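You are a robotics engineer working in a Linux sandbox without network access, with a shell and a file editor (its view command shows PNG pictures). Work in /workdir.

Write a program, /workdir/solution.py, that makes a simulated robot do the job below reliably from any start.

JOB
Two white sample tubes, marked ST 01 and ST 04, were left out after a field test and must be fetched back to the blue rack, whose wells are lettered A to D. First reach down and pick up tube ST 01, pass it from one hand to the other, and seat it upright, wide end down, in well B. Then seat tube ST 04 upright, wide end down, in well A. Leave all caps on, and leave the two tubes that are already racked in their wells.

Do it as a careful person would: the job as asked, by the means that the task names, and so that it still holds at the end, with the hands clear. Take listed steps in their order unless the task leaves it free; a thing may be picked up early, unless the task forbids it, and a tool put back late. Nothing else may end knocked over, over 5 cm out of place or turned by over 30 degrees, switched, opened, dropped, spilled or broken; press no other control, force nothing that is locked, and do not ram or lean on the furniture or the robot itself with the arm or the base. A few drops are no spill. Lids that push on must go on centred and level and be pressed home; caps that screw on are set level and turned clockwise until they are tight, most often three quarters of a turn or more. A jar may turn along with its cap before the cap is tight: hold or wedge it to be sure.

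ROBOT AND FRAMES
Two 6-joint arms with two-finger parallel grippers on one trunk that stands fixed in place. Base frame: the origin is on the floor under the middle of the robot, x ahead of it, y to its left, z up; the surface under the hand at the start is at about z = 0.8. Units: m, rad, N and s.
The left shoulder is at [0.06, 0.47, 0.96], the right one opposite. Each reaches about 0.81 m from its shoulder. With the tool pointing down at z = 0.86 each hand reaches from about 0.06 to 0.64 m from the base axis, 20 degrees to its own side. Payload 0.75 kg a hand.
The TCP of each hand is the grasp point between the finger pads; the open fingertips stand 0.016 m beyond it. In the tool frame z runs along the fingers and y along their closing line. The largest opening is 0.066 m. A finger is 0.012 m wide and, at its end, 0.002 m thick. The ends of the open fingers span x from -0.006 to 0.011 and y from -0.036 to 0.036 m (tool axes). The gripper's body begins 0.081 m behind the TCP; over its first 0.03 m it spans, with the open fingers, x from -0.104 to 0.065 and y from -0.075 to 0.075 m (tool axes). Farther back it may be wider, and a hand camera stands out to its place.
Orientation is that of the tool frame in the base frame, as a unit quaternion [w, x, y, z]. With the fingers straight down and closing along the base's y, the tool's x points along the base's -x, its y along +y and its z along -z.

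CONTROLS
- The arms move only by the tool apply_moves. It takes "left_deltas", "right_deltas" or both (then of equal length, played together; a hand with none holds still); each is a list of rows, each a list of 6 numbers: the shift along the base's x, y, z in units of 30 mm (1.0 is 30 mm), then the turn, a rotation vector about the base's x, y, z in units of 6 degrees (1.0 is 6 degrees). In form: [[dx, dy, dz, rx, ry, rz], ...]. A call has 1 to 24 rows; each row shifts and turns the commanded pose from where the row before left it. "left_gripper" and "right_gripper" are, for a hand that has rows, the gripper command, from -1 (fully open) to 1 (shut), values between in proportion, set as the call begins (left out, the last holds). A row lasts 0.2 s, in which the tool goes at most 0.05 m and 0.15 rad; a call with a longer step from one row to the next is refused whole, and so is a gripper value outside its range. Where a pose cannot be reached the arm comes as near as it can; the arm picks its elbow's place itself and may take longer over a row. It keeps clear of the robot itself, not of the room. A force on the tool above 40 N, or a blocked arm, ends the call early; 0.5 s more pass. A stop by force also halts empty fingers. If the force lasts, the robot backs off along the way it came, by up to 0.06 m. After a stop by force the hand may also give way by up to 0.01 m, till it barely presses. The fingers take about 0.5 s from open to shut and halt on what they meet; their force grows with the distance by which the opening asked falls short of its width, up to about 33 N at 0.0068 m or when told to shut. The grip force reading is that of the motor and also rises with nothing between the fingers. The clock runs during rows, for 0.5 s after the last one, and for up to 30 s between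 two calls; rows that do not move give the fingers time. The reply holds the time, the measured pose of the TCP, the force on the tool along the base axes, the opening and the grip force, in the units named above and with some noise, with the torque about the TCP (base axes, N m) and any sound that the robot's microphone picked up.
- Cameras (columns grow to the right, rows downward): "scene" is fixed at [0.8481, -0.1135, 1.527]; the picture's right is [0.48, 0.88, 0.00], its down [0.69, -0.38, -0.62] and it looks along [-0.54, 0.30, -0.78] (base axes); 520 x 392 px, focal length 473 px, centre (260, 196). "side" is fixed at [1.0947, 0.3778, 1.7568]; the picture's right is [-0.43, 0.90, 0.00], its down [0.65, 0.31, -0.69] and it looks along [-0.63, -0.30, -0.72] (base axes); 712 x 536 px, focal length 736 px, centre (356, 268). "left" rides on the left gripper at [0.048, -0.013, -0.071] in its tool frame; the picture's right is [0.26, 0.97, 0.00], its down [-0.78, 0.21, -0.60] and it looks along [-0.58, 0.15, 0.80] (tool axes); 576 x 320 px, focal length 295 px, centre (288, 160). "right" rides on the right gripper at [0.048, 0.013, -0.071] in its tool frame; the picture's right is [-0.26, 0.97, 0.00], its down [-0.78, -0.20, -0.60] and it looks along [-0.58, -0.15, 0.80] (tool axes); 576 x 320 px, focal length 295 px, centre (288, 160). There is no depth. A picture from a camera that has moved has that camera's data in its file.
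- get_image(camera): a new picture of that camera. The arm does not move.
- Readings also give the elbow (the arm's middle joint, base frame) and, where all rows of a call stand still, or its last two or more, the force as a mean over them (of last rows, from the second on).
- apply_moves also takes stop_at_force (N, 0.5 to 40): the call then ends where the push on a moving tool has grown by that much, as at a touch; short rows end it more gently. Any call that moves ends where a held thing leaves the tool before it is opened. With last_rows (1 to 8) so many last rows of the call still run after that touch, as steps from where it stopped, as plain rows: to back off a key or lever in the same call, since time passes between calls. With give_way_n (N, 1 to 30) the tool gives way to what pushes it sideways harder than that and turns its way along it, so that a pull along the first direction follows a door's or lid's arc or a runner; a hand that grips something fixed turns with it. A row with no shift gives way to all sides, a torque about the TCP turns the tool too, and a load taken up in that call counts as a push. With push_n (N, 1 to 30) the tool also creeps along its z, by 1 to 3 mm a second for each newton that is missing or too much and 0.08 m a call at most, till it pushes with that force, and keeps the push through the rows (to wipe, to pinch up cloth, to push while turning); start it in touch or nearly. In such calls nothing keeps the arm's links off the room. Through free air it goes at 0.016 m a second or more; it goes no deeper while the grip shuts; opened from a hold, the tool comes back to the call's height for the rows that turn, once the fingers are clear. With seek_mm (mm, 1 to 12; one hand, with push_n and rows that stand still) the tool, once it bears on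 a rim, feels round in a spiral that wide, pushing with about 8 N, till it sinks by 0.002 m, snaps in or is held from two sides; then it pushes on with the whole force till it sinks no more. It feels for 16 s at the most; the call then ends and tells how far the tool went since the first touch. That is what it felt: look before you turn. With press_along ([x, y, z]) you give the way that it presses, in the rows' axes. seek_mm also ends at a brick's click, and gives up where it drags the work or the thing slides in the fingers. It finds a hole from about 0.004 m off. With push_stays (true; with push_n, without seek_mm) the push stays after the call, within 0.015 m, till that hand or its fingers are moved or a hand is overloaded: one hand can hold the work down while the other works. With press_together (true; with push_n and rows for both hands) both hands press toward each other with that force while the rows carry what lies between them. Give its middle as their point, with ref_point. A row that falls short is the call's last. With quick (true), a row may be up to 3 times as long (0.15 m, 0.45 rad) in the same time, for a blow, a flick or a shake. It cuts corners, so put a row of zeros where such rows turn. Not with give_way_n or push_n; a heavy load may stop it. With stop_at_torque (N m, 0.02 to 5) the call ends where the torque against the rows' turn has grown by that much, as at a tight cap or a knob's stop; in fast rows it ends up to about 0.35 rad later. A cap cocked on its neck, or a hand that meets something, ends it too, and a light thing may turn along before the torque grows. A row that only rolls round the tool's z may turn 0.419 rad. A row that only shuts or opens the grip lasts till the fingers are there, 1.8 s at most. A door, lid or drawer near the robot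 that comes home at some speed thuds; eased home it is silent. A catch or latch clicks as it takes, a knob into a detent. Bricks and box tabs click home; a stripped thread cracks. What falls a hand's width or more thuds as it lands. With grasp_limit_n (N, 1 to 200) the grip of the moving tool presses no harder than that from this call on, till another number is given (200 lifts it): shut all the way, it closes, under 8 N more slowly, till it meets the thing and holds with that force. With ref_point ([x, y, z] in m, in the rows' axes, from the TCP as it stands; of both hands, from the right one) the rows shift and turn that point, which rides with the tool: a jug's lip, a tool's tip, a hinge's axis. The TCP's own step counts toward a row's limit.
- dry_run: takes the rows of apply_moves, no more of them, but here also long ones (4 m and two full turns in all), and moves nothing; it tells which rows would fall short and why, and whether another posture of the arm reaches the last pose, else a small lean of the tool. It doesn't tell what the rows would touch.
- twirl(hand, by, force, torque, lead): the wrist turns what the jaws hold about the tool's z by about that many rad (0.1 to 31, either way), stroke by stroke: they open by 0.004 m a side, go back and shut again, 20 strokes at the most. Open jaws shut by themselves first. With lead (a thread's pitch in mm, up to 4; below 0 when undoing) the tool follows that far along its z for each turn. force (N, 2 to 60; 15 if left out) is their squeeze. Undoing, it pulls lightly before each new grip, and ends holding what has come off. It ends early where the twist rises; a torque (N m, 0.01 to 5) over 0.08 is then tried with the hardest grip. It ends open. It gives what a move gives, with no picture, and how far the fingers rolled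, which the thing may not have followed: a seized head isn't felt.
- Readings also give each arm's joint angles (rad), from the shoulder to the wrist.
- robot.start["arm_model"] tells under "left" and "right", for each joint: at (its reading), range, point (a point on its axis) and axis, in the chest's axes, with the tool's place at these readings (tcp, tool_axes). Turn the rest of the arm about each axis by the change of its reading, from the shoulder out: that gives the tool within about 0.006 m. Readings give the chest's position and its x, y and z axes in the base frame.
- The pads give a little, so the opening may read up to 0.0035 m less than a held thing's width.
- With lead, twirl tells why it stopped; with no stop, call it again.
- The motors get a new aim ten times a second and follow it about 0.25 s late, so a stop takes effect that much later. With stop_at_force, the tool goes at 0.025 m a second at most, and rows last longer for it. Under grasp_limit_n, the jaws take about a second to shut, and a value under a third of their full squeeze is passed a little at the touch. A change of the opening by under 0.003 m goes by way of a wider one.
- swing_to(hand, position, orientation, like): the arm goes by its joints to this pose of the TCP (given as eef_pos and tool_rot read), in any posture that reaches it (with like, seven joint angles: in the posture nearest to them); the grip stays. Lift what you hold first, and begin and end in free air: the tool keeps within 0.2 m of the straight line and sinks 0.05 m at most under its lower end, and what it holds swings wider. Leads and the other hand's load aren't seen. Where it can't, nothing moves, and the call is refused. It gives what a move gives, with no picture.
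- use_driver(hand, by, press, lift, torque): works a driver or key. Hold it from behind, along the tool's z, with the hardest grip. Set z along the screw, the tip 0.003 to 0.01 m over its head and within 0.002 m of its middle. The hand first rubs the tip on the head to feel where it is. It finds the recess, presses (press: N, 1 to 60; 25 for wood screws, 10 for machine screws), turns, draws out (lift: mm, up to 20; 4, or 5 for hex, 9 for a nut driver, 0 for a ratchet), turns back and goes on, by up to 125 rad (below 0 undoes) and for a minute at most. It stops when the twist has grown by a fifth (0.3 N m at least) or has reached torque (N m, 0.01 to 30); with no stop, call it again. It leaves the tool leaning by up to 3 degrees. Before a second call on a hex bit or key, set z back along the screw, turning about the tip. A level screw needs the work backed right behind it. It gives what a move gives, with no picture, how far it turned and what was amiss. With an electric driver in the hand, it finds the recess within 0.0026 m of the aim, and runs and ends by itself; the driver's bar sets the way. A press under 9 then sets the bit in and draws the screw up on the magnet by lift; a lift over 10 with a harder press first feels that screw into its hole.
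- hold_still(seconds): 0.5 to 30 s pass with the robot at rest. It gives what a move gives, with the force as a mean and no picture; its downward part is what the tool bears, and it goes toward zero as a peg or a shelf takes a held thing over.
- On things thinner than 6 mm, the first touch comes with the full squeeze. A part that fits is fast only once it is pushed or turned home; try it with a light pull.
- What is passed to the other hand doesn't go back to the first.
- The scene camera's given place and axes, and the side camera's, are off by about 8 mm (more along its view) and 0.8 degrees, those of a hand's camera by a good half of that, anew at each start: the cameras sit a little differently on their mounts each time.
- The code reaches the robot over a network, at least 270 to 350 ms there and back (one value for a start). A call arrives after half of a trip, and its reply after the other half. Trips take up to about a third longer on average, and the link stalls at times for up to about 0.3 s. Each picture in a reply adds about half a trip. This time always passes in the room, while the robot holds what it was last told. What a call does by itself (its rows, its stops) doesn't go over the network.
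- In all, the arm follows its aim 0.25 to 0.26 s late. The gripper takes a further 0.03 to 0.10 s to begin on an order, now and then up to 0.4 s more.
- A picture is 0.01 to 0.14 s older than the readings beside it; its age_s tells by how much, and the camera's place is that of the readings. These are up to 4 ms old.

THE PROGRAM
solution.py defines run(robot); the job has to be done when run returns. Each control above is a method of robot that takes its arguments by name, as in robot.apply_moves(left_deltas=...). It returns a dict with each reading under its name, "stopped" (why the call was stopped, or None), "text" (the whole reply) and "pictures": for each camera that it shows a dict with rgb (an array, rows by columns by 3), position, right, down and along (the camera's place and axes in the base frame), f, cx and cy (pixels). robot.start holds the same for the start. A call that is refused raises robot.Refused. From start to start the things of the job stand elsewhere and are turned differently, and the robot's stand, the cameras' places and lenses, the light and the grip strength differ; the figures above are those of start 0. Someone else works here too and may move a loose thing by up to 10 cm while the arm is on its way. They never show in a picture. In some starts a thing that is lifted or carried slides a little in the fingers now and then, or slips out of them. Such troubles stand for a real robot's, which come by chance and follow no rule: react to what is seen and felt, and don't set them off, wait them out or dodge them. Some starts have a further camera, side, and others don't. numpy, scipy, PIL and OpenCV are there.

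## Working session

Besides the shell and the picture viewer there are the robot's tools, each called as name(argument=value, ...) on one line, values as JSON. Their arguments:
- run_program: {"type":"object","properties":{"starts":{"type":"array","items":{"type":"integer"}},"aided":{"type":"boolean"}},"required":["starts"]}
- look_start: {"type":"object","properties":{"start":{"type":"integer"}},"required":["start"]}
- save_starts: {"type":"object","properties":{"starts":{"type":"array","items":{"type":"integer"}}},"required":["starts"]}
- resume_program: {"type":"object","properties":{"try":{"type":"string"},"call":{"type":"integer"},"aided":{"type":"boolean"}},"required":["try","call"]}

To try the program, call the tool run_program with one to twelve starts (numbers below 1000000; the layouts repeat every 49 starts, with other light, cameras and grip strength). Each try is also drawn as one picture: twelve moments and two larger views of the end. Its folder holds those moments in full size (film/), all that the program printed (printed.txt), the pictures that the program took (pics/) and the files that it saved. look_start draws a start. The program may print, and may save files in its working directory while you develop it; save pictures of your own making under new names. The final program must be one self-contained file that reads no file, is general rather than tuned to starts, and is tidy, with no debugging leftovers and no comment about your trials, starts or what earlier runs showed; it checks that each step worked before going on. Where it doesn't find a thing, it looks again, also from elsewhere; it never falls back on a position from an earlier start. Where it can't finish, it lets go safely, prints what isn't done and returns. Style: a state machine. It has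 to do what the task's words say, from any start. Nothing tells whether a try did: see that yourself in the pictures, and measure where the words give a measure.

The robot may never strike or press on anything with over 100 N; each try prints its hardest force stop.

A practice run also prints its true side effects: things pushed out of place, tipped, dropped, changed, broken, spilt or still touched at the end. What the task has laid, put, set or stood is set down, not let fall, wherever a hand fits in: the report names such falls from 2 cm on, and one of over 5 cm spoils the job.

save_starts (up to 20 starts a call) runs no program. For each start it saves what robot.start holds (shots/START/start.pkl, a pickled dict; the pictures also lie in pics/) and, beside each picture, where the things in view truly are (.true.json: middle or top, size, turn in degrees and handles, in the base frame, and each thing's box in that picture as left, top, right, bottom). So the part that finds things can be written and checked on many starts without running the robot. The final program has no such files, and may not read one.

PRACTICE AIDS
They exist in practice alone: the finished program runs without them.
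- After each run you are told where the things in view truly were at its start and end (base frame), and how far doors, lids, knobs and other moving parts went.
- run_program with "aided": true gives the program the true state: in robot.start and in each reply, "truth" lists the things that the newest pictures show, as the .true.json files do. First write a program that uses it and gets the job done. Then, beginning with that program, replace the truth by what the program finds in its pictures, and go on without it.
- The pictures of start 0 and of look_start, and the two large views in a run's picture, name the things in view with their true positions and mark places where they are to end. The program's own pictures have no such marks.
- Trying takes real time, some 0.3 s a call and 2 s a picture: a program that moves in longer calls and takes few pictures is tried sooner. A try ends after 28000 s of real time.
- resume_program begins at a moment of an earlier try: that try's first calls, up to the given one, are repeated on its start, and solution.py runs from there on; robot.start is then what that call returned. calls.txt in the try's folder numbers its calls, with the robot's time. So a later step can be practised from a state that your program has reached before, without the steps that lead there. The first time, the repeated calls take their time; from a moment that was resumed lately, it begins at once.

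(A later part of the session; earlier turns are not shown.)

View /workdir/dev/m0.png

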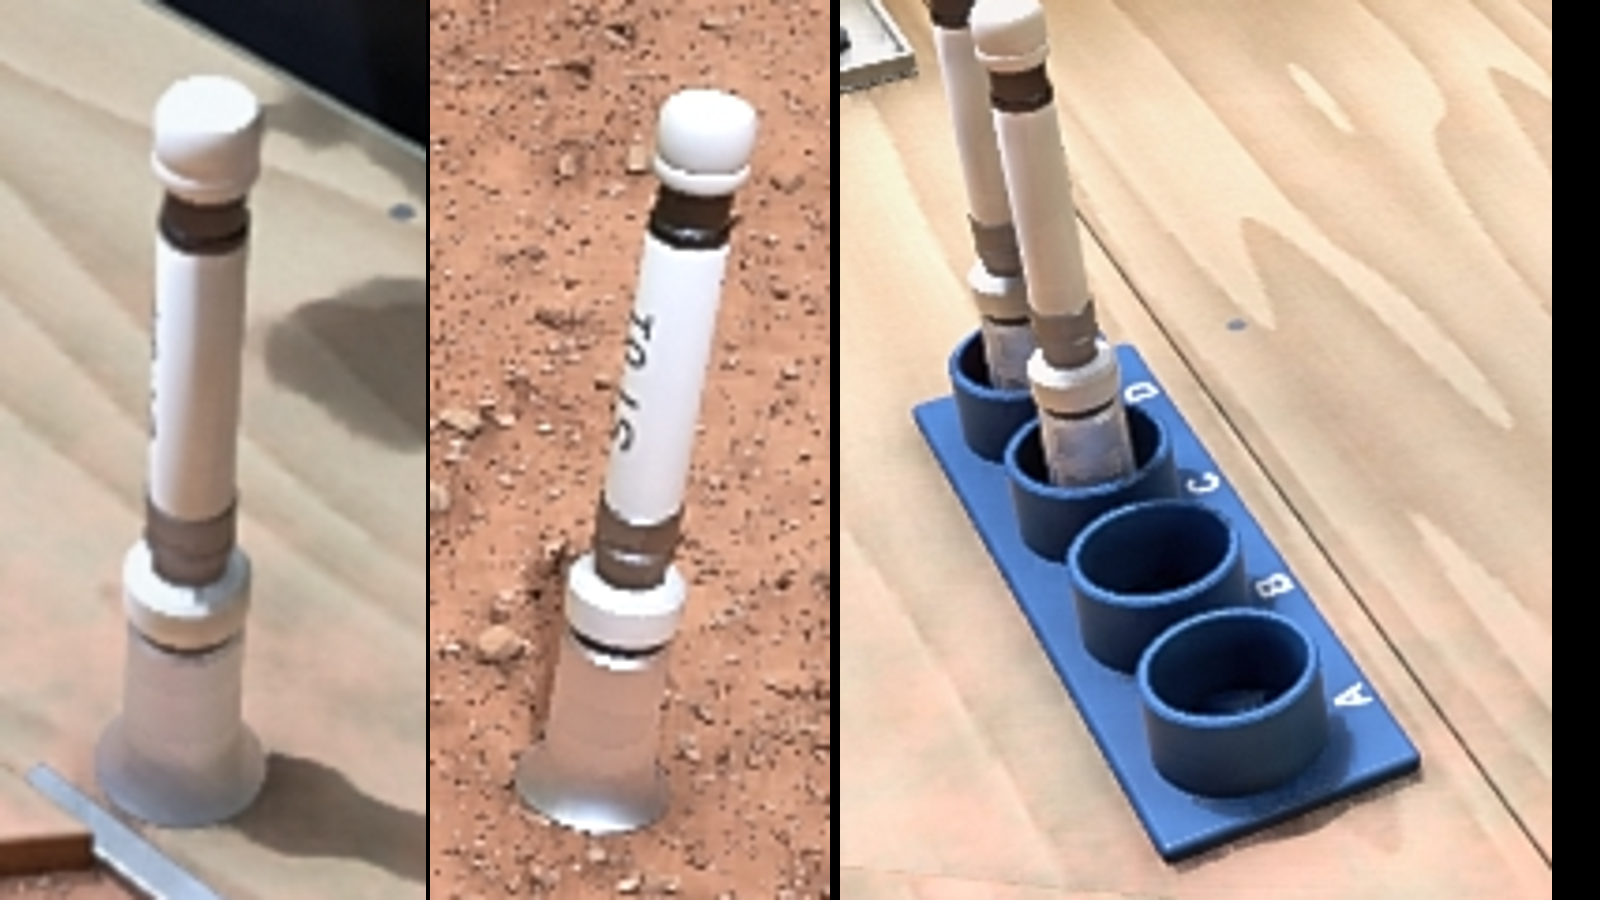

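```bash
cd /workdir; cat > solution.py <<'E'
import numpy as np, time, os, sys
from scipy.spatial.transform import Rotation as Rot
def q2R(q): return Rot.from_quat([q[1],q[2],q[3],q[0]]).as_matrix()
def show(tag,r):
    print(tag,'t',r['t'],r['left_eef_pos'],r['left_tool_rot'],'F',r['left_ft_force'],'J',r['left_joint angles'],r['stopped'],list(r.get('pictures',{})))
def run(robot):
    print(os.getcwd(), os.path.exists('/workdir/dev'), [a for a in dir(robot) if not a.startswith('_')])
    print(sys.version, os.cpu_count())
    t=time.time()
    r=robot.apply_moves(left_deltas=[[0]*6]); show('zero',r); print(time.time()-t); print(r['text']); print(list(r))
    r=robot.apply_moves(left_deltas=[[0]*6]); show('zero',r)
    r=robot.apply_moves(left_deltas=[[0,0,1,0,0,0]]*2); show('up60',r)
    r=robot.apply_moves(left_deltas=[[0]*6]); show('zero',r)
    r=robot.apply_moves(left_deltas=[[0]*6]); show('zero',r)
    r=robot.hold_still(seconds=1); show('hold',r)
    for i in range(4):
        r=robot.apply_moves(left_deltas=[[0,0,-0.1,0,0,0]]); show('dn3',r)
    for i in range(4):
        r=robot.apply_moves(left_deltas=[[0,0.1,0,0,0,0]]); show('y3',r)
    for i in range(4):
        r=robot.apply_moves(left_deltas=[[0,-0.1,0,0,0,0]]); show('-y3',r)
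    for i in range(4):
        r=robot.apply_moves(left_deltas=[[0.1,0,0,0,0,0]]); show('x3',r)
    t=time.time()
    r=robot.get_image(camera='left'); print(time.time()-t, r['text'], list(r)); print(r.get('truth'))
    r=robot.dry_run(left_deltas=[[10,0,0,0,0,0]]); print(r['text'], list(r))
    r=robot.dry_run(left_deltas=[[3,0,0,0,-10,0]]); print(r['text'], list(r))
E
```

```text
(no output)
```

run_program(starts=[0], aided=true)

```text
start 0: the program ran to its end; ended at 25 s after 25 calls; force stops 0; side effects: none; picture: runs/004_start0/film.png
truly, at the start (base frame, m): sample tube middle [0.517, 0.24, 0.895], turned 175.0 degrees; rack well B top [0.534, -0.082, 0.808], turned -90.0 degrees; sample tube middle [0.442, 0.076, 0.895], turned 172.0 degrees; rack well A top [0.534, -0.016, 0.808], turned -90.0 degrees; tube cap middle [0.517, 0.24, 0.986], turned 175.0 degrees; tube cap middle [0.442, 0.076, 0.986], turned 172.0 degrees; tube cap middle [0.534, -0.148, 0.995], turned -80.0 degrees; tube cap middle [0.534, -0.214, 0.995], turned -105.0 degrees; sample tube middle [0.534, -0.148, 0.903], turned -80.0 degrees; sample tube middle [0.534, -0.214, 0.903], turned -105.0 degrees; crust crumb middle [0.505, 0.209, 0.804], turned -71.0 degrees; blue tube rack middle [0.53, -0.115, 0.819], turned -90.0 degrees; crust crumb middle [0.554, 0.321, 0.804], turned 0.0 degrees; crust crumb middle [0.557, 0.365, 0.804], turned -38.0 degrees; crust crumb middle [0.564, 0.212, 0.803], turned 82.0 degrees; crust crumb middle [0.584, 0.248, 0.804], turned 28.0 degrees
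truly, at the end (base frame, m): sample tube middle [0.517, 0.24, 0.895], turned 175.0 degrees; rack well B top [0.534, -0.082, 0.808], turned -90.0 degrees; sample tube middle [0.442, 0.076, 0.895], turned 172.0 degrees; rack well A top [0.534, -0.016, 0.808], turned -90.0 degrees; tube cap middle [0.517, 0.24, 0.986], turned 175.0 degrees; tube cap middle [0.442, 0.076, 0.986], turned 172.0 degrees; tube cap middle [0.534, -0.148, 0.995], turned -80.0 degrees; tube cap middle [0.534, -0.214, 0.995], turned -105.0 degrees; sample tube middle [0.534, -0.148, 0.903], turned -80.0 degrees; sample tube middle [0.534, -0.214, 0.903], turned -105.0 degrees; blue tube rack middle [0.53, -0.115, 0.819], turned -90.0 degrees; crust crumb middle [0.505, 0.209, 0.804], turned -71.0 degrees; crust crumb middle [0.554, 0.321, 0.804], turned 0.0 degrees; crust crumb middle [0.557, 0.365, 0.804], turned -38.0 degrees; crust crumb middle [0.564, 0.212, 0.803], turned 82.0 degrees; crust crumb middle [0.584, 0.248, 0.804], turned 28.0 degrees
n', 'truth', 'pictures']
[{'name': 'sample tube', 'centre': [0.517, 0.24, 0.895], 'size': [0.041, 0.041, 0.19], 'yaw': 175.0, 'tilt': 0, 'foot_top_z': [0.8, 0.99]}, {'name': 'rack well B', 'top': [0.534, -0.082, 0.808], 'size': [0.047, 0.047], 'yaw': -90.0}, {'name': 'sample tube', 'centre': [0.442, 0.076, 0.895], 'size': [0.041, 0.041, 0.19], 'yaw': 172.0, 'tilt': 0, 'foot_top_z': [0.8, 0.99]}, {'name': 'rack well A', 'top': [0.534, -0.016, 0.808], 'size': [0.047, 0.047], 'yaw': -90.0}, {'name': 'tube cap', 'centre': [0.517, 0.24, 0.986], 'size': [0.022, 0.022, 0.017], 'yaw': 175.0, 'tilt': 0, 'foot_top_z': [0.978, 0.995]}, {'name': 'tube cap', 'centre': [0.442, 0.076, 0.986], 'size': [0.022, 0.022, 0.017], 'yaw': 172.0, 'tilt': 0, 'foot_top_z':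 [0.978, 0.995]}, {'name': 'tube cap', 'centre': [0.534, -0.148, 0.995], 'size': [0.022, 0.022, 0.017], 'yaw': -80.0, 'tilt': 0, 'foot_top_z': [0.986, 1.003]}, {'name': 'tube cap', 'centre': [0.534, -0.214, 0.995], 'size': [0.022, 0.022, 0.017], 'yaw': -105.0, 'tilt': 0, 'foot_top_z': [0.986, 1.003]}, {'name': 'sample tube', 'centre': [0.534, -0.148, 0.903], 'size': [0.041, 0.041, 0.19], 'yaw': -80.0, 'tilt': 0, 'foot_top_z': [0.808, 0.998]}, {'name': 'sample tube', 'centre': [0.534, -0.214, 0.903], 'size': [0.041, 0.041, 0.19], 'yaw': -105.0, 'tilt': 0, 'foot_top_z': [0.808, 0.998]}, {'name': 'blue tube rack', 'centre': [0.53, -0.115, 0.819], 'size': [0.27, 0.084, 0.038], 'yaw': -90.0, 'tilt': 0, 'foot_top_z': [0.8, 0.838]}, {'name': 'crust crumb', 'centre': [0.505, 0.209, 0.804], 'size': [0.013, 0.009, 0.007], 'yaw': -71.0, 'tilt': 0, 'foot_top_z': [0.8, 0.807]}, {'name': 'crust crumb', 'centre': [0.554, 0.321, 0.804], 'size': [0.013, 0.011, 0.007], 'yaw': 0.0, 'tilt': 0, 'foot_top_z': [0.8, 0.807]}, {'name': 'crust crumb', 'centre': [0.557, 0.365, 0.804], 'size': [0.015, 0.01, 0.008], 'yaw': -38.0, 'tilt': 0, 'foot_top_z': [0.8, 0.808]}, {'name': 'crust crumb', 'centre': [0.564, 0.212, 0.803], 'size': [0.013, 0.009, 0.007], 'yaw': 82.0, 'tilt': 0, 'foot_top_z': [0.8, 0.807]}, {'name': 'crust crumb', 'centre': [0.584, 0.248, 0.804], 'size': [0.013, 0.012, 0.008], 'yaw': 28.0, 'tilt': 0, 'foot_top_z': [0.8, 0.808]}]
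left hand would fall short: row 1 (row 1: the arm is stretched; short by 0.151 m and 0.0 rad; no clear posture reaches the last pose from here) ['stopped', 'text', 'left hand would fall short', 'truth', 'pictures']
every row is in reach ['stopped', 'text', 'every row is in reach', 'truth', 'pictures']
```

```bash
cd /workdir; ls runs/004_start0 runs/004_start0/*/ ; grep -v "^\[{" runs/004_start0/printed.txt | cut -c1-700; cat runs/004_start0/calls.txt | head -8
```

```text
runs/004_start0:
calls.txt
film
film.png
pics
printed.txt
solution.py

runs/004_start0/film/:
00_0s.png
01_0s.png
02_6s.png
03_6s.png
04_11s.png
05_11s.png
06_18s.png
07_18s.png
08_24s.png
09_24s.png
10_25s.png
11_25s.png

runs/004_start0/pics/:
000_left.json
000_left.png
000_right.json
000_right.png
000_scene.json
000_scene.png
000_side.json
000_side.png
027_left.json
027_left.png
/workdir/runs/004_start0 True ['Refused', 'start']
3.13.15 (main, Aug  5 2026, 12:25:43) [GCC 15.3.0] 2
zero t 1.0 [0.372, 0.2868, 1.0401] [-0.005, 0.001, 1.0, 0.004] F [2.3, 0.3, 0.9] J [0.531, 0.017, 0.0, 1.616, 0.0, 1.52, 0.529] None []
2.0761358737945557
t: 1.0
left_eef_pos: [0.372, 0.2868, 1.0401]
left_tool_rot: [-0.005, 0.001, 1.0, 0.004]
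left_ft_force: [2.3, 0.3, 0.9]
left_mean force: [1.62, -0.95, 0.96]
left_torque: [-0.03, -0.04, -0.02]
left_width: 0.0658
left_grip_force: 0.0
left_joint angles: [0.531, 0.017, 0.0, 1.616, 0.0, 1.52, 0.529]
left_elbow: [0.1164, 0.4369, 1.2586]
right_eef_pos: [0.3429, -0.0875, 1.0387]
right_tool_rot: [-0.004, -0.002, 1.0, -0.004]
right_ft_force: [3.3, 4.8, 3.4]
right_mean force: [2.41, 4.67, 3.51]
right_torque: [-0.39, 0.16, 0.0]
right_width: 0.0662
right_grip_force: 0.1
right_joint angles: [0.932, 0.433, 0.0, 1.035, 0.003, 1.688, 0.93]
right_elbow: [0.1699, -0.3259, 1.2057]
left joints allow a turn about the tool's z of: [3.491, -2.443]
chest position: [0.0001, 0.0001, 0.96]
chest axes: [[1.0, 0.0, 0.0], [0.0, 1.0, 0.0], [0.0, 0.0, 1.0]]
['stopped', 'text', 't', 'left_eef_pos', 'left_tool_rot', 'left_ft_force', 'left_mean force', 'left_torque', 'left_width', 'left_grip_force', 'left_joint angles', 'left_elbow', 'right_eef_pos', 'right_tool_rot', 'right_ft_force', 'right_mean force', 'right_torque', 'right_width', 'right_grip_force', 'right_joint angles', 'right_elbow', "left joints allow a turn about the tool's z of", 'chest position', 'chest axes', 'truth', 'pictures']
zero t 2.0 [0.372, 0.2868, 1.0401] [-0.005, 0.001, 1.0, 0.004] F [1.1, -0.8, 1.5] J [0.531, 0.017, 0.0, 1.616, 0.0, 1.52, 0.529] None []
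up60 t 3.4 [0.3716, 0.2873, 1.0992] [-0.004, 0.0, 1.0, 0.002] F [-13.4, 6.6, -11.7] J [0.531, 0.019, 0.0, 1.417, 0.0, 1.714, 0.529] None []
zero t 4.4 [0.3721, 0.287, 1.0998] [-0.004, 0.0, 1.0, 0.002] F [-13.5, 7.7, -11.2] J [0.531, 0.023, 0.0, 1.412, 0.0, 1.716, 0.529] None []
zero t 5.4 [0.3722, 0.287, 1.1001] [-0.003, 0.0, 1.0, 0.002] F [-12.4, 6.6, -10.4] J [0.531, 0.023, 0.0, 1.41, 0.0, 1.717, 0.529] None []
hold t 7.2 [0.3724, 0.287, 1.1006] [-0.003, 0.0, 1.0, 0.002] F [-10.7, 6.1, -8.3] J [0.531, 0.023, 0.0, 1.408, 0.0, 1.717, 0.529] None []
dn3 t 8.2 [0.3725, 0.2869, 1.1006] [-0.003, 0.0, 1.0, 0.002] F [-0.4, 1.0, 4.3] J [0.531, 0.023, 0.0, 1.408, 0.0, 1.717, 0.529] None []
dn3 t 9.2 [0.3733, 0.2866, 1.0973] [-0.002, 0.0, 1.0, 0.002] F [5.6, -2.5, 9.4] J [0.531, 0.023, 0.0, 1.419, 0.0, 1.705, 0.529] None []
dn3 t 10.2 [0.3734, 0.2864, 1.0947] [-0.002, 0.0, 1.0, 0.001] F [5.3, -2.0, 8.7] J [0.531, 0.023, 0.0, 1.428, 0.0, 1.696, 0.529] None []
dn3 t 11.3 [0.3731, 0.2864, 1.0901] [-0.004, 0.0, 1.0, 0.003] F [6.6, -2.6, 8.9] J [0.531, 0.023, 0.0, 1.443, 0.0, 1.684, 0.529] None []
y3 t 12.3 [0.3735, 0.2871, 1.0897] [-0.005, 0.001, 1.0, 0.003] F [7.1, -4.5, 8.5] J [0.529, 0.023, 0.0, 1.445, 0.0, 1.684, 0.527] None []
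y3 t 13.4 [0.3737, 0.2903, 1.0871] [-0.008, 0.001, 1.0, 0.004] F [9.8, -7.3, 8.6] J [0.52, 0.023, 0.0, 1.454, 0.0, 1.682, 0.518] None []
y3 t 14.4 [0.3746, 0.2933, 1.0855] [-0.01, 0.0, 1.0, 0.005] F [11.4, -7.7, 8.2] J [0.511, 0.023, 0.0, 1.459, 0.0, 1.682, 0.511] None []
y3 t 15.4 [0.376, 0.296, 1.0852] [-0.01, 0.0, 1.0, 0.005] F [12.9, -7.5, 8.0] J [0.503, 0.023, 0.0, 1.461, 0.0, 1.682, 0.503] None []
-y3 t 16.4 [0.3758, 0.2961, 1.085] [-0.01, 0.0, 1.0, 0.006] F [10.0, -4.2, 5.5] J [0.503, 0.023, 0.0, 1.461, 0.0, 1.682, 0.503] None []
-y3 t 17.4 [0.3739, 0.2928, 1.085] [-0.01, 0.001, 1.0, 0.006] F [-1.1, 0.5, -2.3] J [0.513, 0.023, 0.0, 1.461, 0.0, 1.682, 0.511] None []
-y3 t 18.4 [0.3729, 0.291, 1.0854] [-0.01, 0.001, 1.0, 0.005] F [-6.8, 4.0, -7.0] J [0.52, 0.023, 0.0, 1.461, 0.0, 1.682, 0.517] None []
-y3 t 19.5 [0.3712, 0.2882, 1.0857] [-0.01, 0.001, 1.0, 0.005] F [-8.4, 5.9, -6.6] J [0.529, 0.023, 0.0, 1.461, 0.0, 1.682, 0.525] None []
x3 t 20.5 [0.3726, 0.2875, 1.0878] [-0.006, 0.001, 1.0, 0.003] F [-12.6, 7.2, -9.4] J [0.529, 0.023, 0.0, 1.452, 0.0, 1.682, 0.525] None []
x3 t 21.5 [0.376, 0.2862, 1.0892] [-0.003, 0.001, 1.0, 0.002] F [-14.8, 6.9, -10.7] J [0.527, 0.03, 0.0, 1.436, 0.0, 1.682, 0.525] None []
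x3 t 22.5 [0.3792, 0.2867, 1.0895] [-0.003, 0.001, 1.0, 0.002] F [-14.2, 7.3, -11.8] J [0.522, 0.04, 0.0, 1.426, 0.0, 1.684, 0.52] None []
x3 t 23.5 [0.383, 0.2869, 1.0889] [-0.003, 0.0, 1.0, 0.002] F [-15.3, 6.7, -11.2] J [0.515, 0.051, 0.0, 1.412, 0.0, 1.688, 0.515] None []
1.992495059967041 taken ['stopped', 'text', 'taken', 'truth', 'pictures']
left hand would fall short: row 1 (row 1: the arm is stretched; short by 0.151 m and 0.0 rad; no clear posture reaches the last pose from here) ['stopped', 'text', 'left hand would fall short', 'truth', 'pictures']
every row is in reach ['stopped', 'text', 'every row is in reach', 'truth', 'pictures']
1 1.0 s apply_moves
2 2.0 s apply_moves
3 3.4 s apply_moves
4 4.4 s apply_moves
5 5.4 s apply_moves
6 7.2 s hold_still
7 8.2 s apply_moves
8 9.2 s apply_moves
```

```bash
cd /workdir; cat > dev/kin.py <<'E'
import numpy as np
from scipy.spatial.transform import Rotation as Rot
UP=np.array([0,0,1.])
def q2R(q): return Rot.from_quat([q[1],q[2],q[3],q[0]]).as_matrix()
def rx(a): c,s=np.cos(a),np.sin(a); return np.array([[1,0,0],[0,c,-s],[0,s,c]])
def ry(a): c,s=np.cos(a),np.sin(a); return np.array([[c,0,s],[0,1,0],[-s,0,c]])
def rz(a): c,s=np.cos(a),np.sin(a); return np.array([[c,-s,0],[s,c,0],[0,0,1]])
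def logR(R): return Rot.from_matrix(R).as_rotvec()
def expR(w): return Rot.from_rotvec(w).as_matrix()
T=np.array([[0,0,1],[0,1,0],[-1,0,0.]])
def tool(az,pitch,roll=0): return rz(np.radians(az))@ry(np.radians(pitch))@rx(np.radians(roll))@T
L1=np.hypot(.3,.06); B1=np.arctan2(.06,.3); L2=.3; L3=.1997
LO=np.array([-3.054,-1.815,.035,-3.054,-1.833,-3.054]); HI=np.array([3.054,1.222,3.107,3.054,2.199,3.054])
class Arm:
    def __init__(s,name):
        s.name=name; s.s=1 if name=='right' else -1; s.sh=np.array([.06,-.47*s.s,.96])
    def fk(s,q,full=False):
        A=rz(s.s*q[0]); e=s.sh+A@ry(q[1]+B1)@np.array([0,0,L1]); F=A@ry(q[1]+q[2]-np.pi/2); w=e+F[:,0]*L2
        R=F@rx(s.s*q[3])@ry(q[4])@rx(s.s*q[5])@T
        if full: return w+R[:,2]*L3,R,e,w
        return w+R[:,2]*L3,R
    def ik(s,p,R,near=None):
        w=p-R[:,2]*L3-s.sh; r=np.hypot(w[0],w[1]); d=np.linalg.norm(w)
        if d>L1+L2-.002 or d<.08: return None
        az=np.arctan2(w[1],w[0]); el=np.arctan2(w[2],r)
        a1=np.arccos((L1**2+d*d-L2**2)/(2*L1*d)); a2=np.arccos((L2**2+d*d-L1**2)/(2*L2*d))
        q1=np.pi/2-el-a1-B1; fp=a2-el; q2=fp+np.pi/2-q1
        M=(rz(az)@ry(fp)).T@R@T.T
        b=np.arccos(np.clip(M[0,0],-1,1)); out=[]
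        for sg in (1,-1):
            a=np.arctan2(sg*M[1,0],-sg*M[2,0]); c=np.arctan2(sg*M[0,1],sg*M[0,2])
            q=np.array([s.s*az,q1,q2,s.s*a,sg*b,s.s*c])
            if np.all(q>LO) and np.all(q<HI): out.append(q)
        if not out: return None
        ref=np.zeros(6) if near is None else near
        return min(out,key=lambda q:abs(q[3]-ref[3])+abs(q[5]-ref[5])*.5)
class Bot:
    def __init__(s,robot):
        s.robot=robot; s.r=robot.start; s.arm={h:Arm(h) for h in('left','right')}; s.n=0
    def pose(s,h): return np.array(s.r[h+'_eef_pos']),q2R(s.r[h+'_tool_rot'])
    def q(s,h): return np.delete(np.array(s.r[h+'_joint angles']),2)
    def rows(s,h,poses,grip=None,**kw):
        p,R=s.pose(h); rows=[]
        for p2,R2 in poses:
            rows.append([*((p2-p)/.03),*(logR(R2@R.T)/np.radians(6))]); p,R=p2,R2
        for i in range(0,len(rows),24):
            a={h+'_deltas':[[float(x) for x in r] for r in rows[i:i+24]]}
            if grip is not None: a[h+'_gripper']=grip
            s.r=s.robot.apply_moves(**a,**kw)
            if s.r['stopped']: print('STOP',s.r['stopped']); break
    def line(s,h,p2,R2=None,step=.02,**kw):
        p,R=s.pose(h); R2=R if R2 is None else R2; w=logR(R2@R.T)
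        n=int(max(np.linalg.norm(p2-p)/step,np.linalg.norm(w)/.1))+1
        s.rows(h,[(p+(p2-p)*t,expR(w*t)@R) for t in np.arange(1,n+1)/n]+[(p2,R2)],**kw)
    def joint(s,h,p2,R2,step=.025,**kw):
        q=s.q(h); q2=s.arm[h].ik(p2,R2,q)
        if q2 is None: print('no ik',h,p2); return False
        P=[s.arm[h].fk(q+(q2-q)*t) for t in np.linspace(0,1,11)]
        n=int(10*max(max(np.linalg.norm(a[0]-b[0])/step,np.linalg.norm(logR(a[1]@b[1].T))/.11) for a,b in zip(P,P[1:])))+1
        n=max(n,int(np.abs(q2-q).max()/.15)+1)
        s.rows(h,[s.arm[h].fk(q+(q2-q)*t) for t in np.arange(1,n+1)/n]+[(p2,R2)],**kw); return True
    def grip(s,h,g,**kw):
        s.r=s.robot.apply_moves(**{h+'_deltas':[[0]*6]*3,h+'_gripper':g},**kw)
    def pic(s,cam,tag=''):
        import pickle
        r=s.robot.get_image(camera=cam); p=r['pictures'][cam]
        pickle.dump(dict(pic=p,cam=cam,tag=tag,r={k:v for k,v in s.r.items() if k not in('pictures','truth')},truth=r.get('truth')),open(f'd{s.n:03d}_{cam}_{tag}.pkl','wb')); s.n+=1
        s.truth=r.get('truth')
        return p
E
python3 - <<'E'
import sys; sys.path.insert(0,'/workdir/dev')
from kin import *
import pickle
for s in (0,3,18):
    d=pickle.load(open(f'/workdir/shots/{s}/start.pkl','rb'))
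    for h in('left','right'):
        a=Arm(h); q=np.delete(d[h+'_joint angles'],2); p,R=a.fk(q)
        print((p-d[h+'_eef_pos']).round(4),logR(R@q2R(d[h+'_tool_rot']).T).round(4),(a.ik(p,R,q)-q).round(5))
        c=d['pictures'][h]; R=q2R(d[h+'_tool_rot'])
        print((R.T@(c['position']-d[h+'_eef_pos'])).round(4),(R.T@np.c_[c['right'],c['down'],c['along']]).T.round(3).tolist())
E
cat > solution.py <<'E'
import sys; sys.path.insert(0,'/workdir/dev')
from kin import *
def run(robot):
    b=Bot(robot); tr=robot.start['truth']
    tubes=[np.array(t['centre']) for t in tr if t['name']=='sample tube' and t['centre'][2]<.9]
    B=np.array([t['top'] for t in tr if t['name']=='rack well B'][0])
    print(tubes,B)
    for c in('scene','side','left','right'): b.pic(c,'start')
    for h in('left','right'):
        p,R=b.pose(h); b.line(h,np.array([p[0],p[1],1.1]))
    b.joint('right',np.array([.3,-.3,1.1]),tool(30,70))
    t=tubes[0]; d=t-b.arm['left'].sh; az=np.degrees(np.arctan2(d[1],d[0])); u=rz(np.radians(az))[:,0]
    G=np.array([t[0],t[1],.91])
    b.joint('left',G-u*.12+UP*.17,tool(az,60)); b.pic('left','hi')
    for back,up,pi in((.12,.08,60),(.12,.03,45),(.08,0,45),(.08,0,30),(.04,0,30),(.04,-.05,45),(.04,.04,40)):
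        b.joint('left',G-u*back+UP*up,tool(az,pi)); b.pic('left',f'b{back}_u{up}_p{pi}'); print(b.q('left'))
    b.pic('scene','a'); b.pic('side','a')
    b.joint('left',G-u*.12+UP*.2,tool(az,60))
    W=B+np.array([0,.03,.03])
    for az,pi,dist,up in((10,80,.16,.1),(10,60,.15,.05),(0,80,.10,.06),(30,70,.2,.15)):
        u=rz(np.radians(az))[:,0]
        b.joint('right',W-u*dist+UP*up,tool(az,pi)); b.pic('right',f'rack{az}_{pi}'); print(b.q('right'))
    b.joint('right',np.array([.33,-.15,1.15]),tool(70,30))
    b.joint('left',np.array([.36,.06,1.15]),tool(-80,30)); b.pic('left','face'); b.pic('right','face'); b.pic('scene','face'); b.pic('side','face')
    b.grip('left',-.1); print(b.r['left_width']); b.pic('left','half'); b.grip('left',1);  print(b.r['left_width']); b.pic('left','shut');b.pic('right','shut')
E
```

```text
[ 0.0004 -0.0002  0.0004] [-0.0022 -0.0002  0.    ] [ 0.  0.  0. -0. -0.  0.]
[ 0.0467 -0.0128 -0.0719] [[0.257, 0.966, 0.001], [-0.776, 0.207, -0.596], [-0.576, 0.152, 0.803]]
[0.0005 0.0004 0.0001] [0.0012 0.001  0.0002] [-0. -0.  0.  0.  0.  0.]
[ 0.0476  0.0139 -0.0709] [[-0.255, 0.967, 0.0], [-0.776, -0.204, -0.596], [-0.577, -0.152, 0.803]]
[0.0004 0.0005 0.0004] [ 0.0012 -0.0001 -0.0014] [ 0. -0. -0.  0.  0. -0.]
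[ 0.0478 -0.0118 -0.0716] [[0.256, 0.967, -0.001], [-0.776, 0.205, -0.597], [-0.577, 0.153, 0.802]]
[-0.0002  0.0008 -0.0005] [-0.0006  0.0022  0.002 ] [-0.  0.  0. -0. -0. -0.]
[ 0.0486  0.0128 -0.0707] [[-0.256, 0.967, -0.0], [-0.776, -0.206, -0.597], [-0.577, -0.153, 0.803]]
[-0.0005  0.0002 -0.0001] [-0.002   0.0013 -0.0016] [ 0. -0.  0. -0. -0.  0.]
[ 0.0471 -0.0124 -0.0716] [[0.255, 0.967, 0.002], [-0.776, 0.205, -0.596], [-0.577, 0.151, 0.803]]
[ 0.0004  0.0004 -0.0001] [-0.0003  0.001  -0.    ] [ 0. -0. -0. -0.  0.  0.]
[ 0.048   0.0139 -0.0709] [[-0.257, 0.966, 0.001], [-0.776, -0.206, -0.596], [-0.576, -0.154, 0.803]]
```

run_program(starts=[8,6], aided=true)

```text
start 8: the program ran to its end; ended at 58 s after 45 calls; force stops 0; side effects: none; picture: runs/005_start8/film.png
truly, at the start (base frame, m): sample tube middle [0.635, 0.196, 0.895], turned -86.0 degrees; rack well B top [0.534, -0.082, 0.808], turned -90.0 degrees; sample tube middle [0.435, 0.148, 0.895], turned 39.0 degrees; rack well A top [0.534, -0.016, 0.808], turned -90.0 degrees; tube cap middle [0.435, 0.148, 0.986], turned 39.0 degrees; tube cap middle [0.534, -0.148, 0.995], turned -80.0 degrees; tube cap middle [0.534, -0.214, 0.995], turned -105.0 degrees; crust crumb middle [0.505, 0.209, 0.804], turned -71.0 degrees; tube cap middle [0.635, 0.196, 0.986], turned -86.0 degrees; crust crumb middle [0.519, 0.237, 0.804], turned -37.0 degrees; sample tube middle [0.534, -0.148, 0.903], turned -80.0 degrees; crust crumb middle [0.555, 0.197, 0.803], turned 88.0 degrees; crust crumb middle [0.554, 0.321, 0.804], turned 0.0 degrees; crust crumb middle [0.564, 0.212, 0.803], turned 82.0 degrees; sample tube middle [0.534, -0.214, 0.903], turned -105.0 degrees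; crust crumb middle [0.557, 0.365, 0.804], turned -38.0 degrees
truly, at the end (base frame, m): sample tube middle [0.635, 0.196, 0.895], turned -86.0 degrees; rack well B top [0.534, -0.082, 0.808], turned -90.0 degrees; sample tube middle [0.435, 0.148, 0.895], turned 39.0 degrees; rack well A top [0.534, -0.016, 0.808], turned -90.0 degrees; tube cap middle [0.435, 0.148, 0.986], turned 39.0 degrees; tube cap middle [0.534, -0.148, 0.995], turned -80.0 degrees; tube cap middle [0.534, -0.214, 0.995], turned -105.0 degrees; sample tube middle [0.534, -0.148, 0.903], turned -80.0 degrees; tube cap middle [0.635, 0.196, 0.986], turned -86.0 degrees; sample tube middle [0.534, -0.214, 0.903], turned -105.0 degrees; blue tube rack middle [0.53, -0.115, 0.819], turned -90.0 degrees; crust crumb middle [0.505, 0.209, 0.804], turned -71.0 degrees; crust crumb middle [0.519, 0.237, 0.804], turned -37.0 degrees; crust crumb middle [0.555, 0.197, 0.803], turned 88.0 degrees; crust crumb middle [0.564, 0.212, 0.803], turned 82.0 degrees; crust crumb middle [0.614, 0.138, 0.803], turned -87.0 degrees
[array([0.635, 0.196, 0.895]), array([0.435, 0.148, 0.895])] [ 0.534 -0.082  0.808]
[ 0.442  0.227  1.588  0.005  0.785 -0.01 ]
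[ 0.443  0.232  1.916 -0.021  0.234  0.019]
[ 0.443  0.356  1.799  0.021  0.199 -0.023]
[ 0.445  0.38   1.936  0.016 -0.244 -0.012]
[ 0.445  0.478  1.791 -0.031 -0.162  0.028]
[ 0.443  0.579  1.625 -0.017  0.155  0.016]
[ 0.443  0.464  1.609 -0.003  0.243  0.   ]
[ 0.941  0.44   1.368 -0.143  1.213  0.805]
[ 1.023  0.442  1.662 -0.571  0.771  1.208]
[ 0.894  0.703  1.033 -0.145  1.285  0.93 ]
[ 0.857  0.112  1.731 -0.12   1.002  0.38 ]
0.0358
0.0

start 6: the program ran to its end; ended at 55 s after 45 calls; force stops 0; side effects: none; picture: runs/005_start6/film.png
truly, at the start (base frame, m): sample tube middle [0.543, 0.276, 0.895], turned -87.0 degrees; rack well B top [0.584, -0.082, 0.808], turned -90.0 degrees; sample tube middle [0.421, 0.048, 0.895], turned -29.0 degrees; rack well A top [0.584, -0.016, 0.808], turned -90.0 degrees; tube cap middle [0.421, 0.048, 0.986], turned -29.0 degrees; tube cap middle [0.543, 0.276, 0.986], turned -87.0 degrees; tube cap middle [0.584, -0.148, 0.995], turned -80.0 degrees; tube cap middle [0.584, -0.214, 0.995], turned -105.0 degrees; sample tube middle [0.584, -0.148, 0.903], turned -80.0 degrees; sample tube middle [0.584, -0.214, 0.903], turned -105.0 degrees; blue tube rack middle [0.58, -0.115, 0.819], turned -90.0 degrees; crust crumb middle [0.555, 0.209, 0.804], turned -71.0 degrees; crust crumb middle [0.569, 0.237, 0.804], turned -37.0 degrees; crust crumb middle [0.605, 0.197, 0.803], turned 88.0 degrees; crust crumb middle [0.614, 0.212, 0.803], turned 82.0 degrees; crust crumb middle [0.607, 0.365, 0.804], turned -38.0 degrees
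truly, at the end (base frame, m): sample tube middle [0.543, 0.276, 0.895], turned -87.0 degrees; rack well B top [0.584, -0.082, 0.808], turned -90.0 degrees; sample tube middle [0.421, 0.048, 0.895], turned -29.0 degrees; rack well A top [0.584, -0.016, 0.808], turned -90.0 degrees; tube cap middle [0.421, 0.048, 0.986], turned -29.0 degrees; tube cap middle [0.584, -0.148, 0.995], turned -80.0 degrees; tube cap middle [0.584, -0.214, 0.995], turned -105.0 degrees; tube cap middle [0.543, 0.276, 0.986], turned -87.0 degrees; sample tube middle [0.584, -0.148, 0.903], turned -80.0 degrees; sample tube middle [0.584, -0.214, 0.903], turned -105.0 degrees; crust crumb middle [0.555, 0.209, 0.804], turned -71.0 degrees; blue tube rack middle [0.58, -0.115, 0.819], turned -90.0 degrees; crust crumb middle [0.569, 0.237, 0.804], turned -37.0 degrees; crust crumb middle [0.605, 0.197, 0.803], turned 88.0 degrees
[array([0.543, 0.276, 0.895]), array([0.421, 0.048, 0.895])] [ 0.584 -0.082  0.808]
[ 0.377 -0.171  2.059  0.012  0.695 -0.017]
[ 0.382 -0.122  2.353 -0.021  0.129  0.023]
[ 0.386  0.065  2.271 -0.07   0.038  0.066]
[ 3.840e-01  1.060e-01  2.388e+00  2.000e-03 -4.140e-01 -2.000e-03]
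[ 3.820e-01  1.990e-01  2.281e+00  0.000e+00 -3.750e-01 -2.000e-03]
[ 0.38   0.3    2.136 -0.017 -0.084  0.017]
[ 0.379  0.122  2.107 -0.056  0.082  0.058]
[ 0.86   0.548  1.194 -0.127  1.271  0.71 ]
[ 0.929  0.541  1.508 -0.499  0.782  1.056]
[ 0.829  0.867  0.71  -0.138  1.421  0.848]
[ 0.766  0.216  1.59  -0.084  1.021  0.279]
0.036
0.0
```

```bash
cd /workdir; cat > dev/mont.py <<'E'
import sys,pickle,glob,numpy as np,cv2
def mont(ims,out,cols=3,w=576,h=320):
    rows=(len(ims)+cols-1)//cols; M=np.zeros((rows*h,cols*w,3),np.uint8)
    for i,(im,tag) in enumerate(ims):
        k=min(w/im.shape[1],h/im.shape[0]); im=cv2.resize(np.ascontiguousarray(im),None,fx=k,fy=k,interpolation=cv2.INTER_AREA if k<1 else cv2.INTER_CUBIC)[:h,:w]
        y,x=(i//cols)*h,(i%cols)*w; M[y:y+im.shape[0],x:x+im.shape[1]]=im
        cv2.putText(M,tag,(x+4,y+16),0,.5,(0,255,0),1)
    cv2.imwrite(out,M[...,::-1])
if __name__=='__main__':
    fs=sorted(glob.glob(sys.argv[1]+'/d*.pkl')); idx=eval(sys.argv[2]) if len(sys.argv)>2 else range(len(fs))
    mont([(pickle.load(open(fs[i],'rb'))['pic']['rgb'],fs[i].split('/')[-1]) for i in idx],'/workdir/dev/m0.png',int(sys.argv[3]) if len(sys.argv)>3 else 3)
E
python3 dev/mont.py runs/005_start8 "[4,5,6,7,8,9,10,13,14,15,16,17,18,19,21]"
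```

```text
(no output)
```

View /workdir/dev/m0.png

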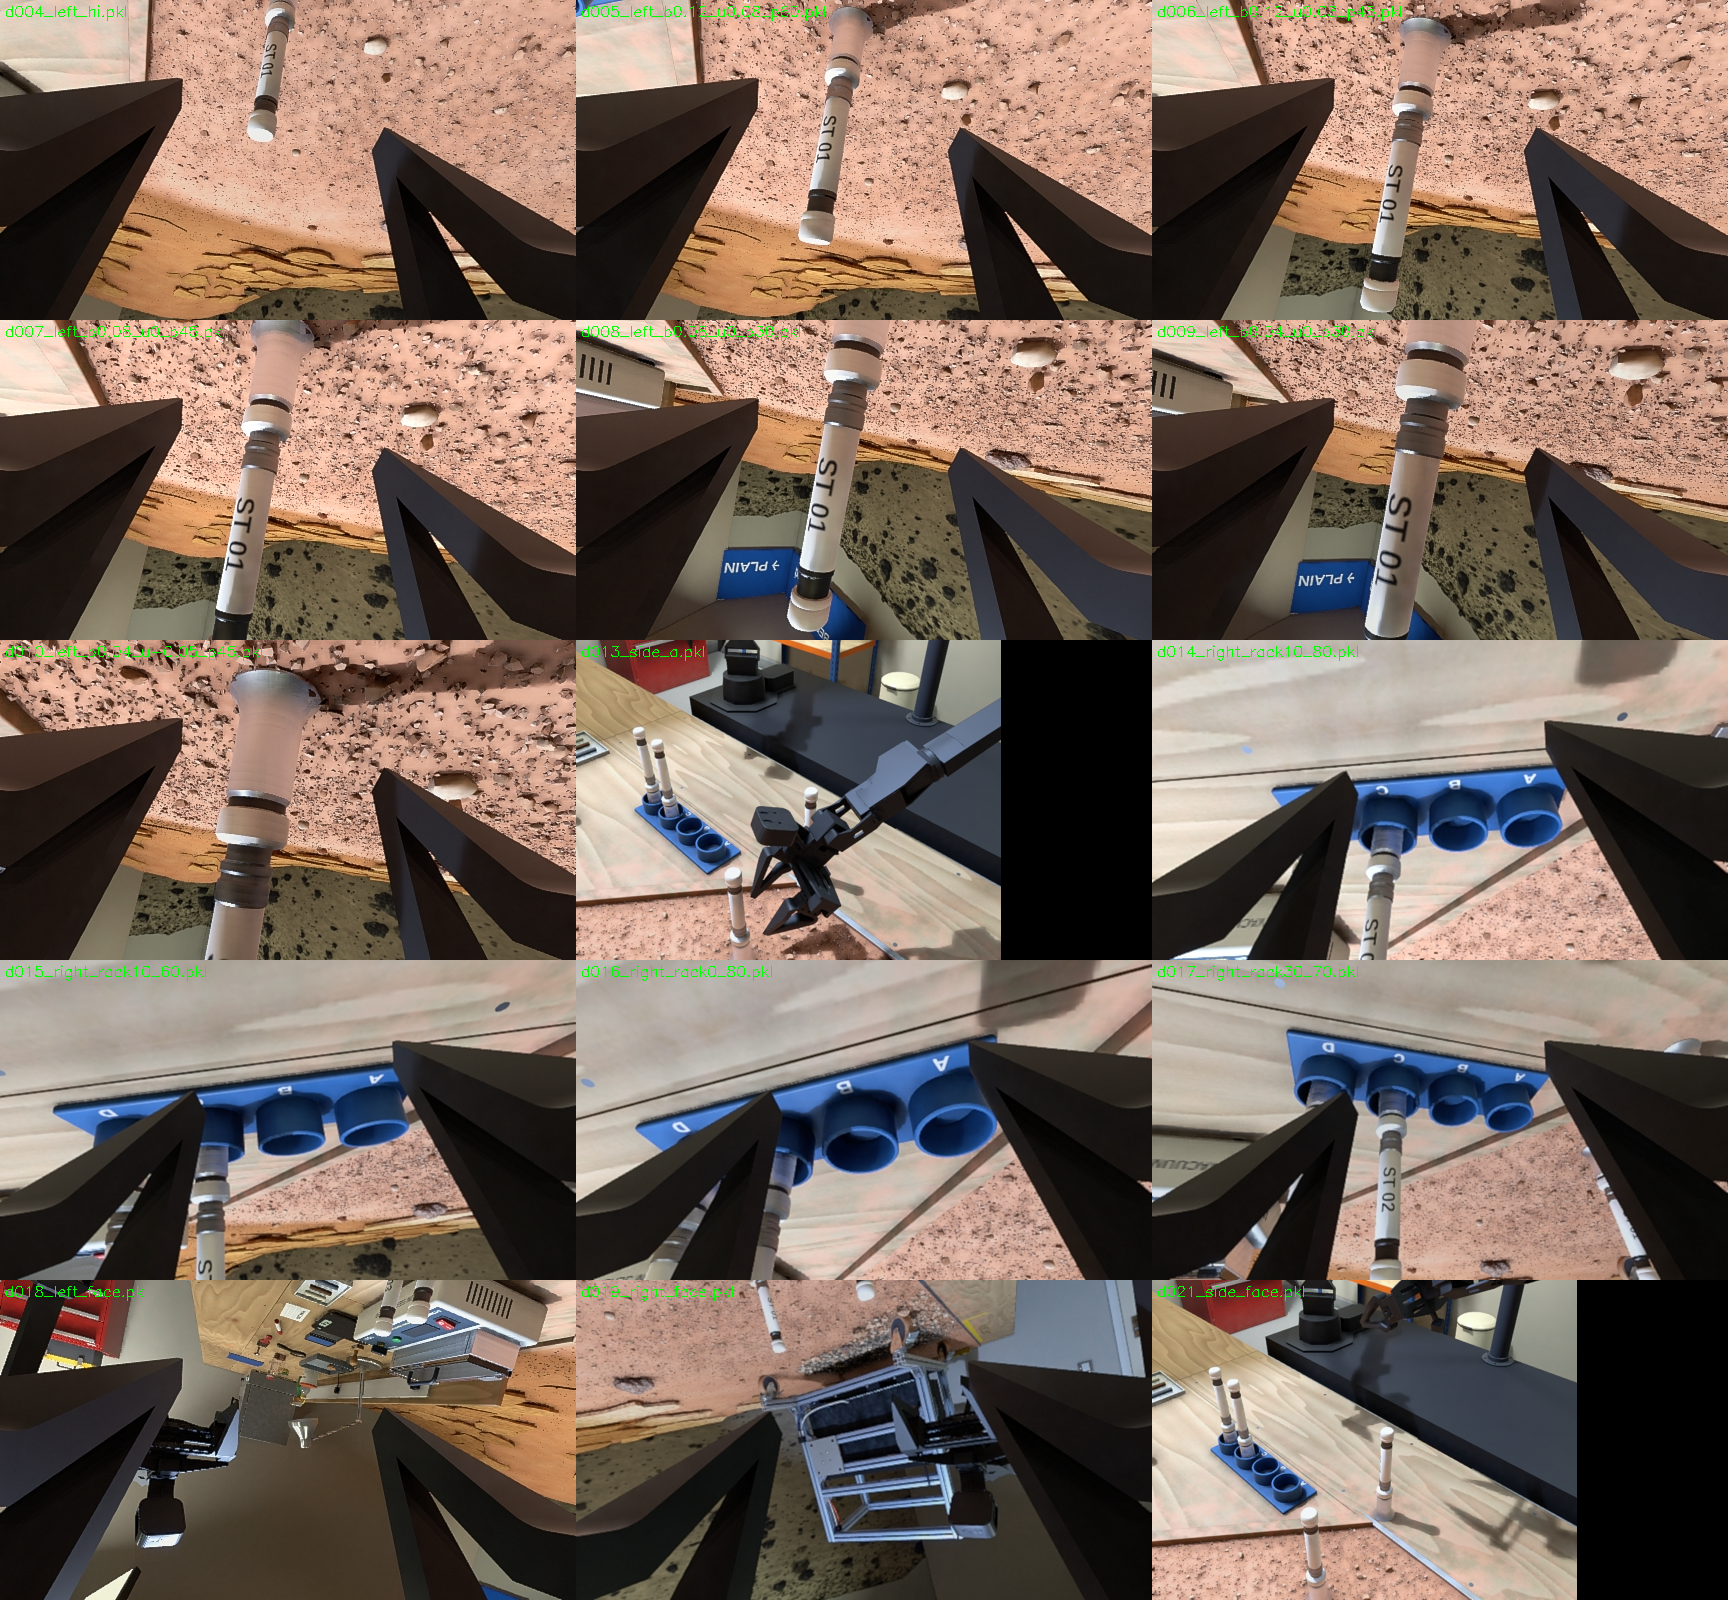

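```bash
cd /workdir; cat > dev/t1.py <<'E'
import sys,pickle,glob,numpy as np,cv2
sys.path.insert(0,'dev')
from kin import *
from scipy.optimize import least_squares
fs=sorted(glob.glob('runs/005_start8/d*.pkl'))
ims=[]
for i,box in((6,(200,0,330,320)),(8,(200,0,330,320)),(10,(200,0,330,320))):
    d=pickle.load(open(fs[i],'rb')); im=d['pic']['rgb'][box[1]:box[3],box[0]:box[2]]
    im=cv2.resize(np.ascontiguousarray(im),None,fx=4,fy=4,interpolation=cv2.INTER_CUBIC)
    for y in range(0,320,20): cv2.putText(im,str(y),(0,y*4+6),0,.4,(0,255,0),1); cv2.line(im,(30,y*4+2),(40,y*4+2),(0,255,0))
    for x in range(200,330,20): cv2.putText(im,str(x),((x-200)*4,1275),0,.4,(0,255,0),1)
    ims.append(im)
cv2.imwrite('dev/m0.png',np.hstack(ims)[...,::-1])
E
python3 dev/t1.py
```

```text
(no output)
```

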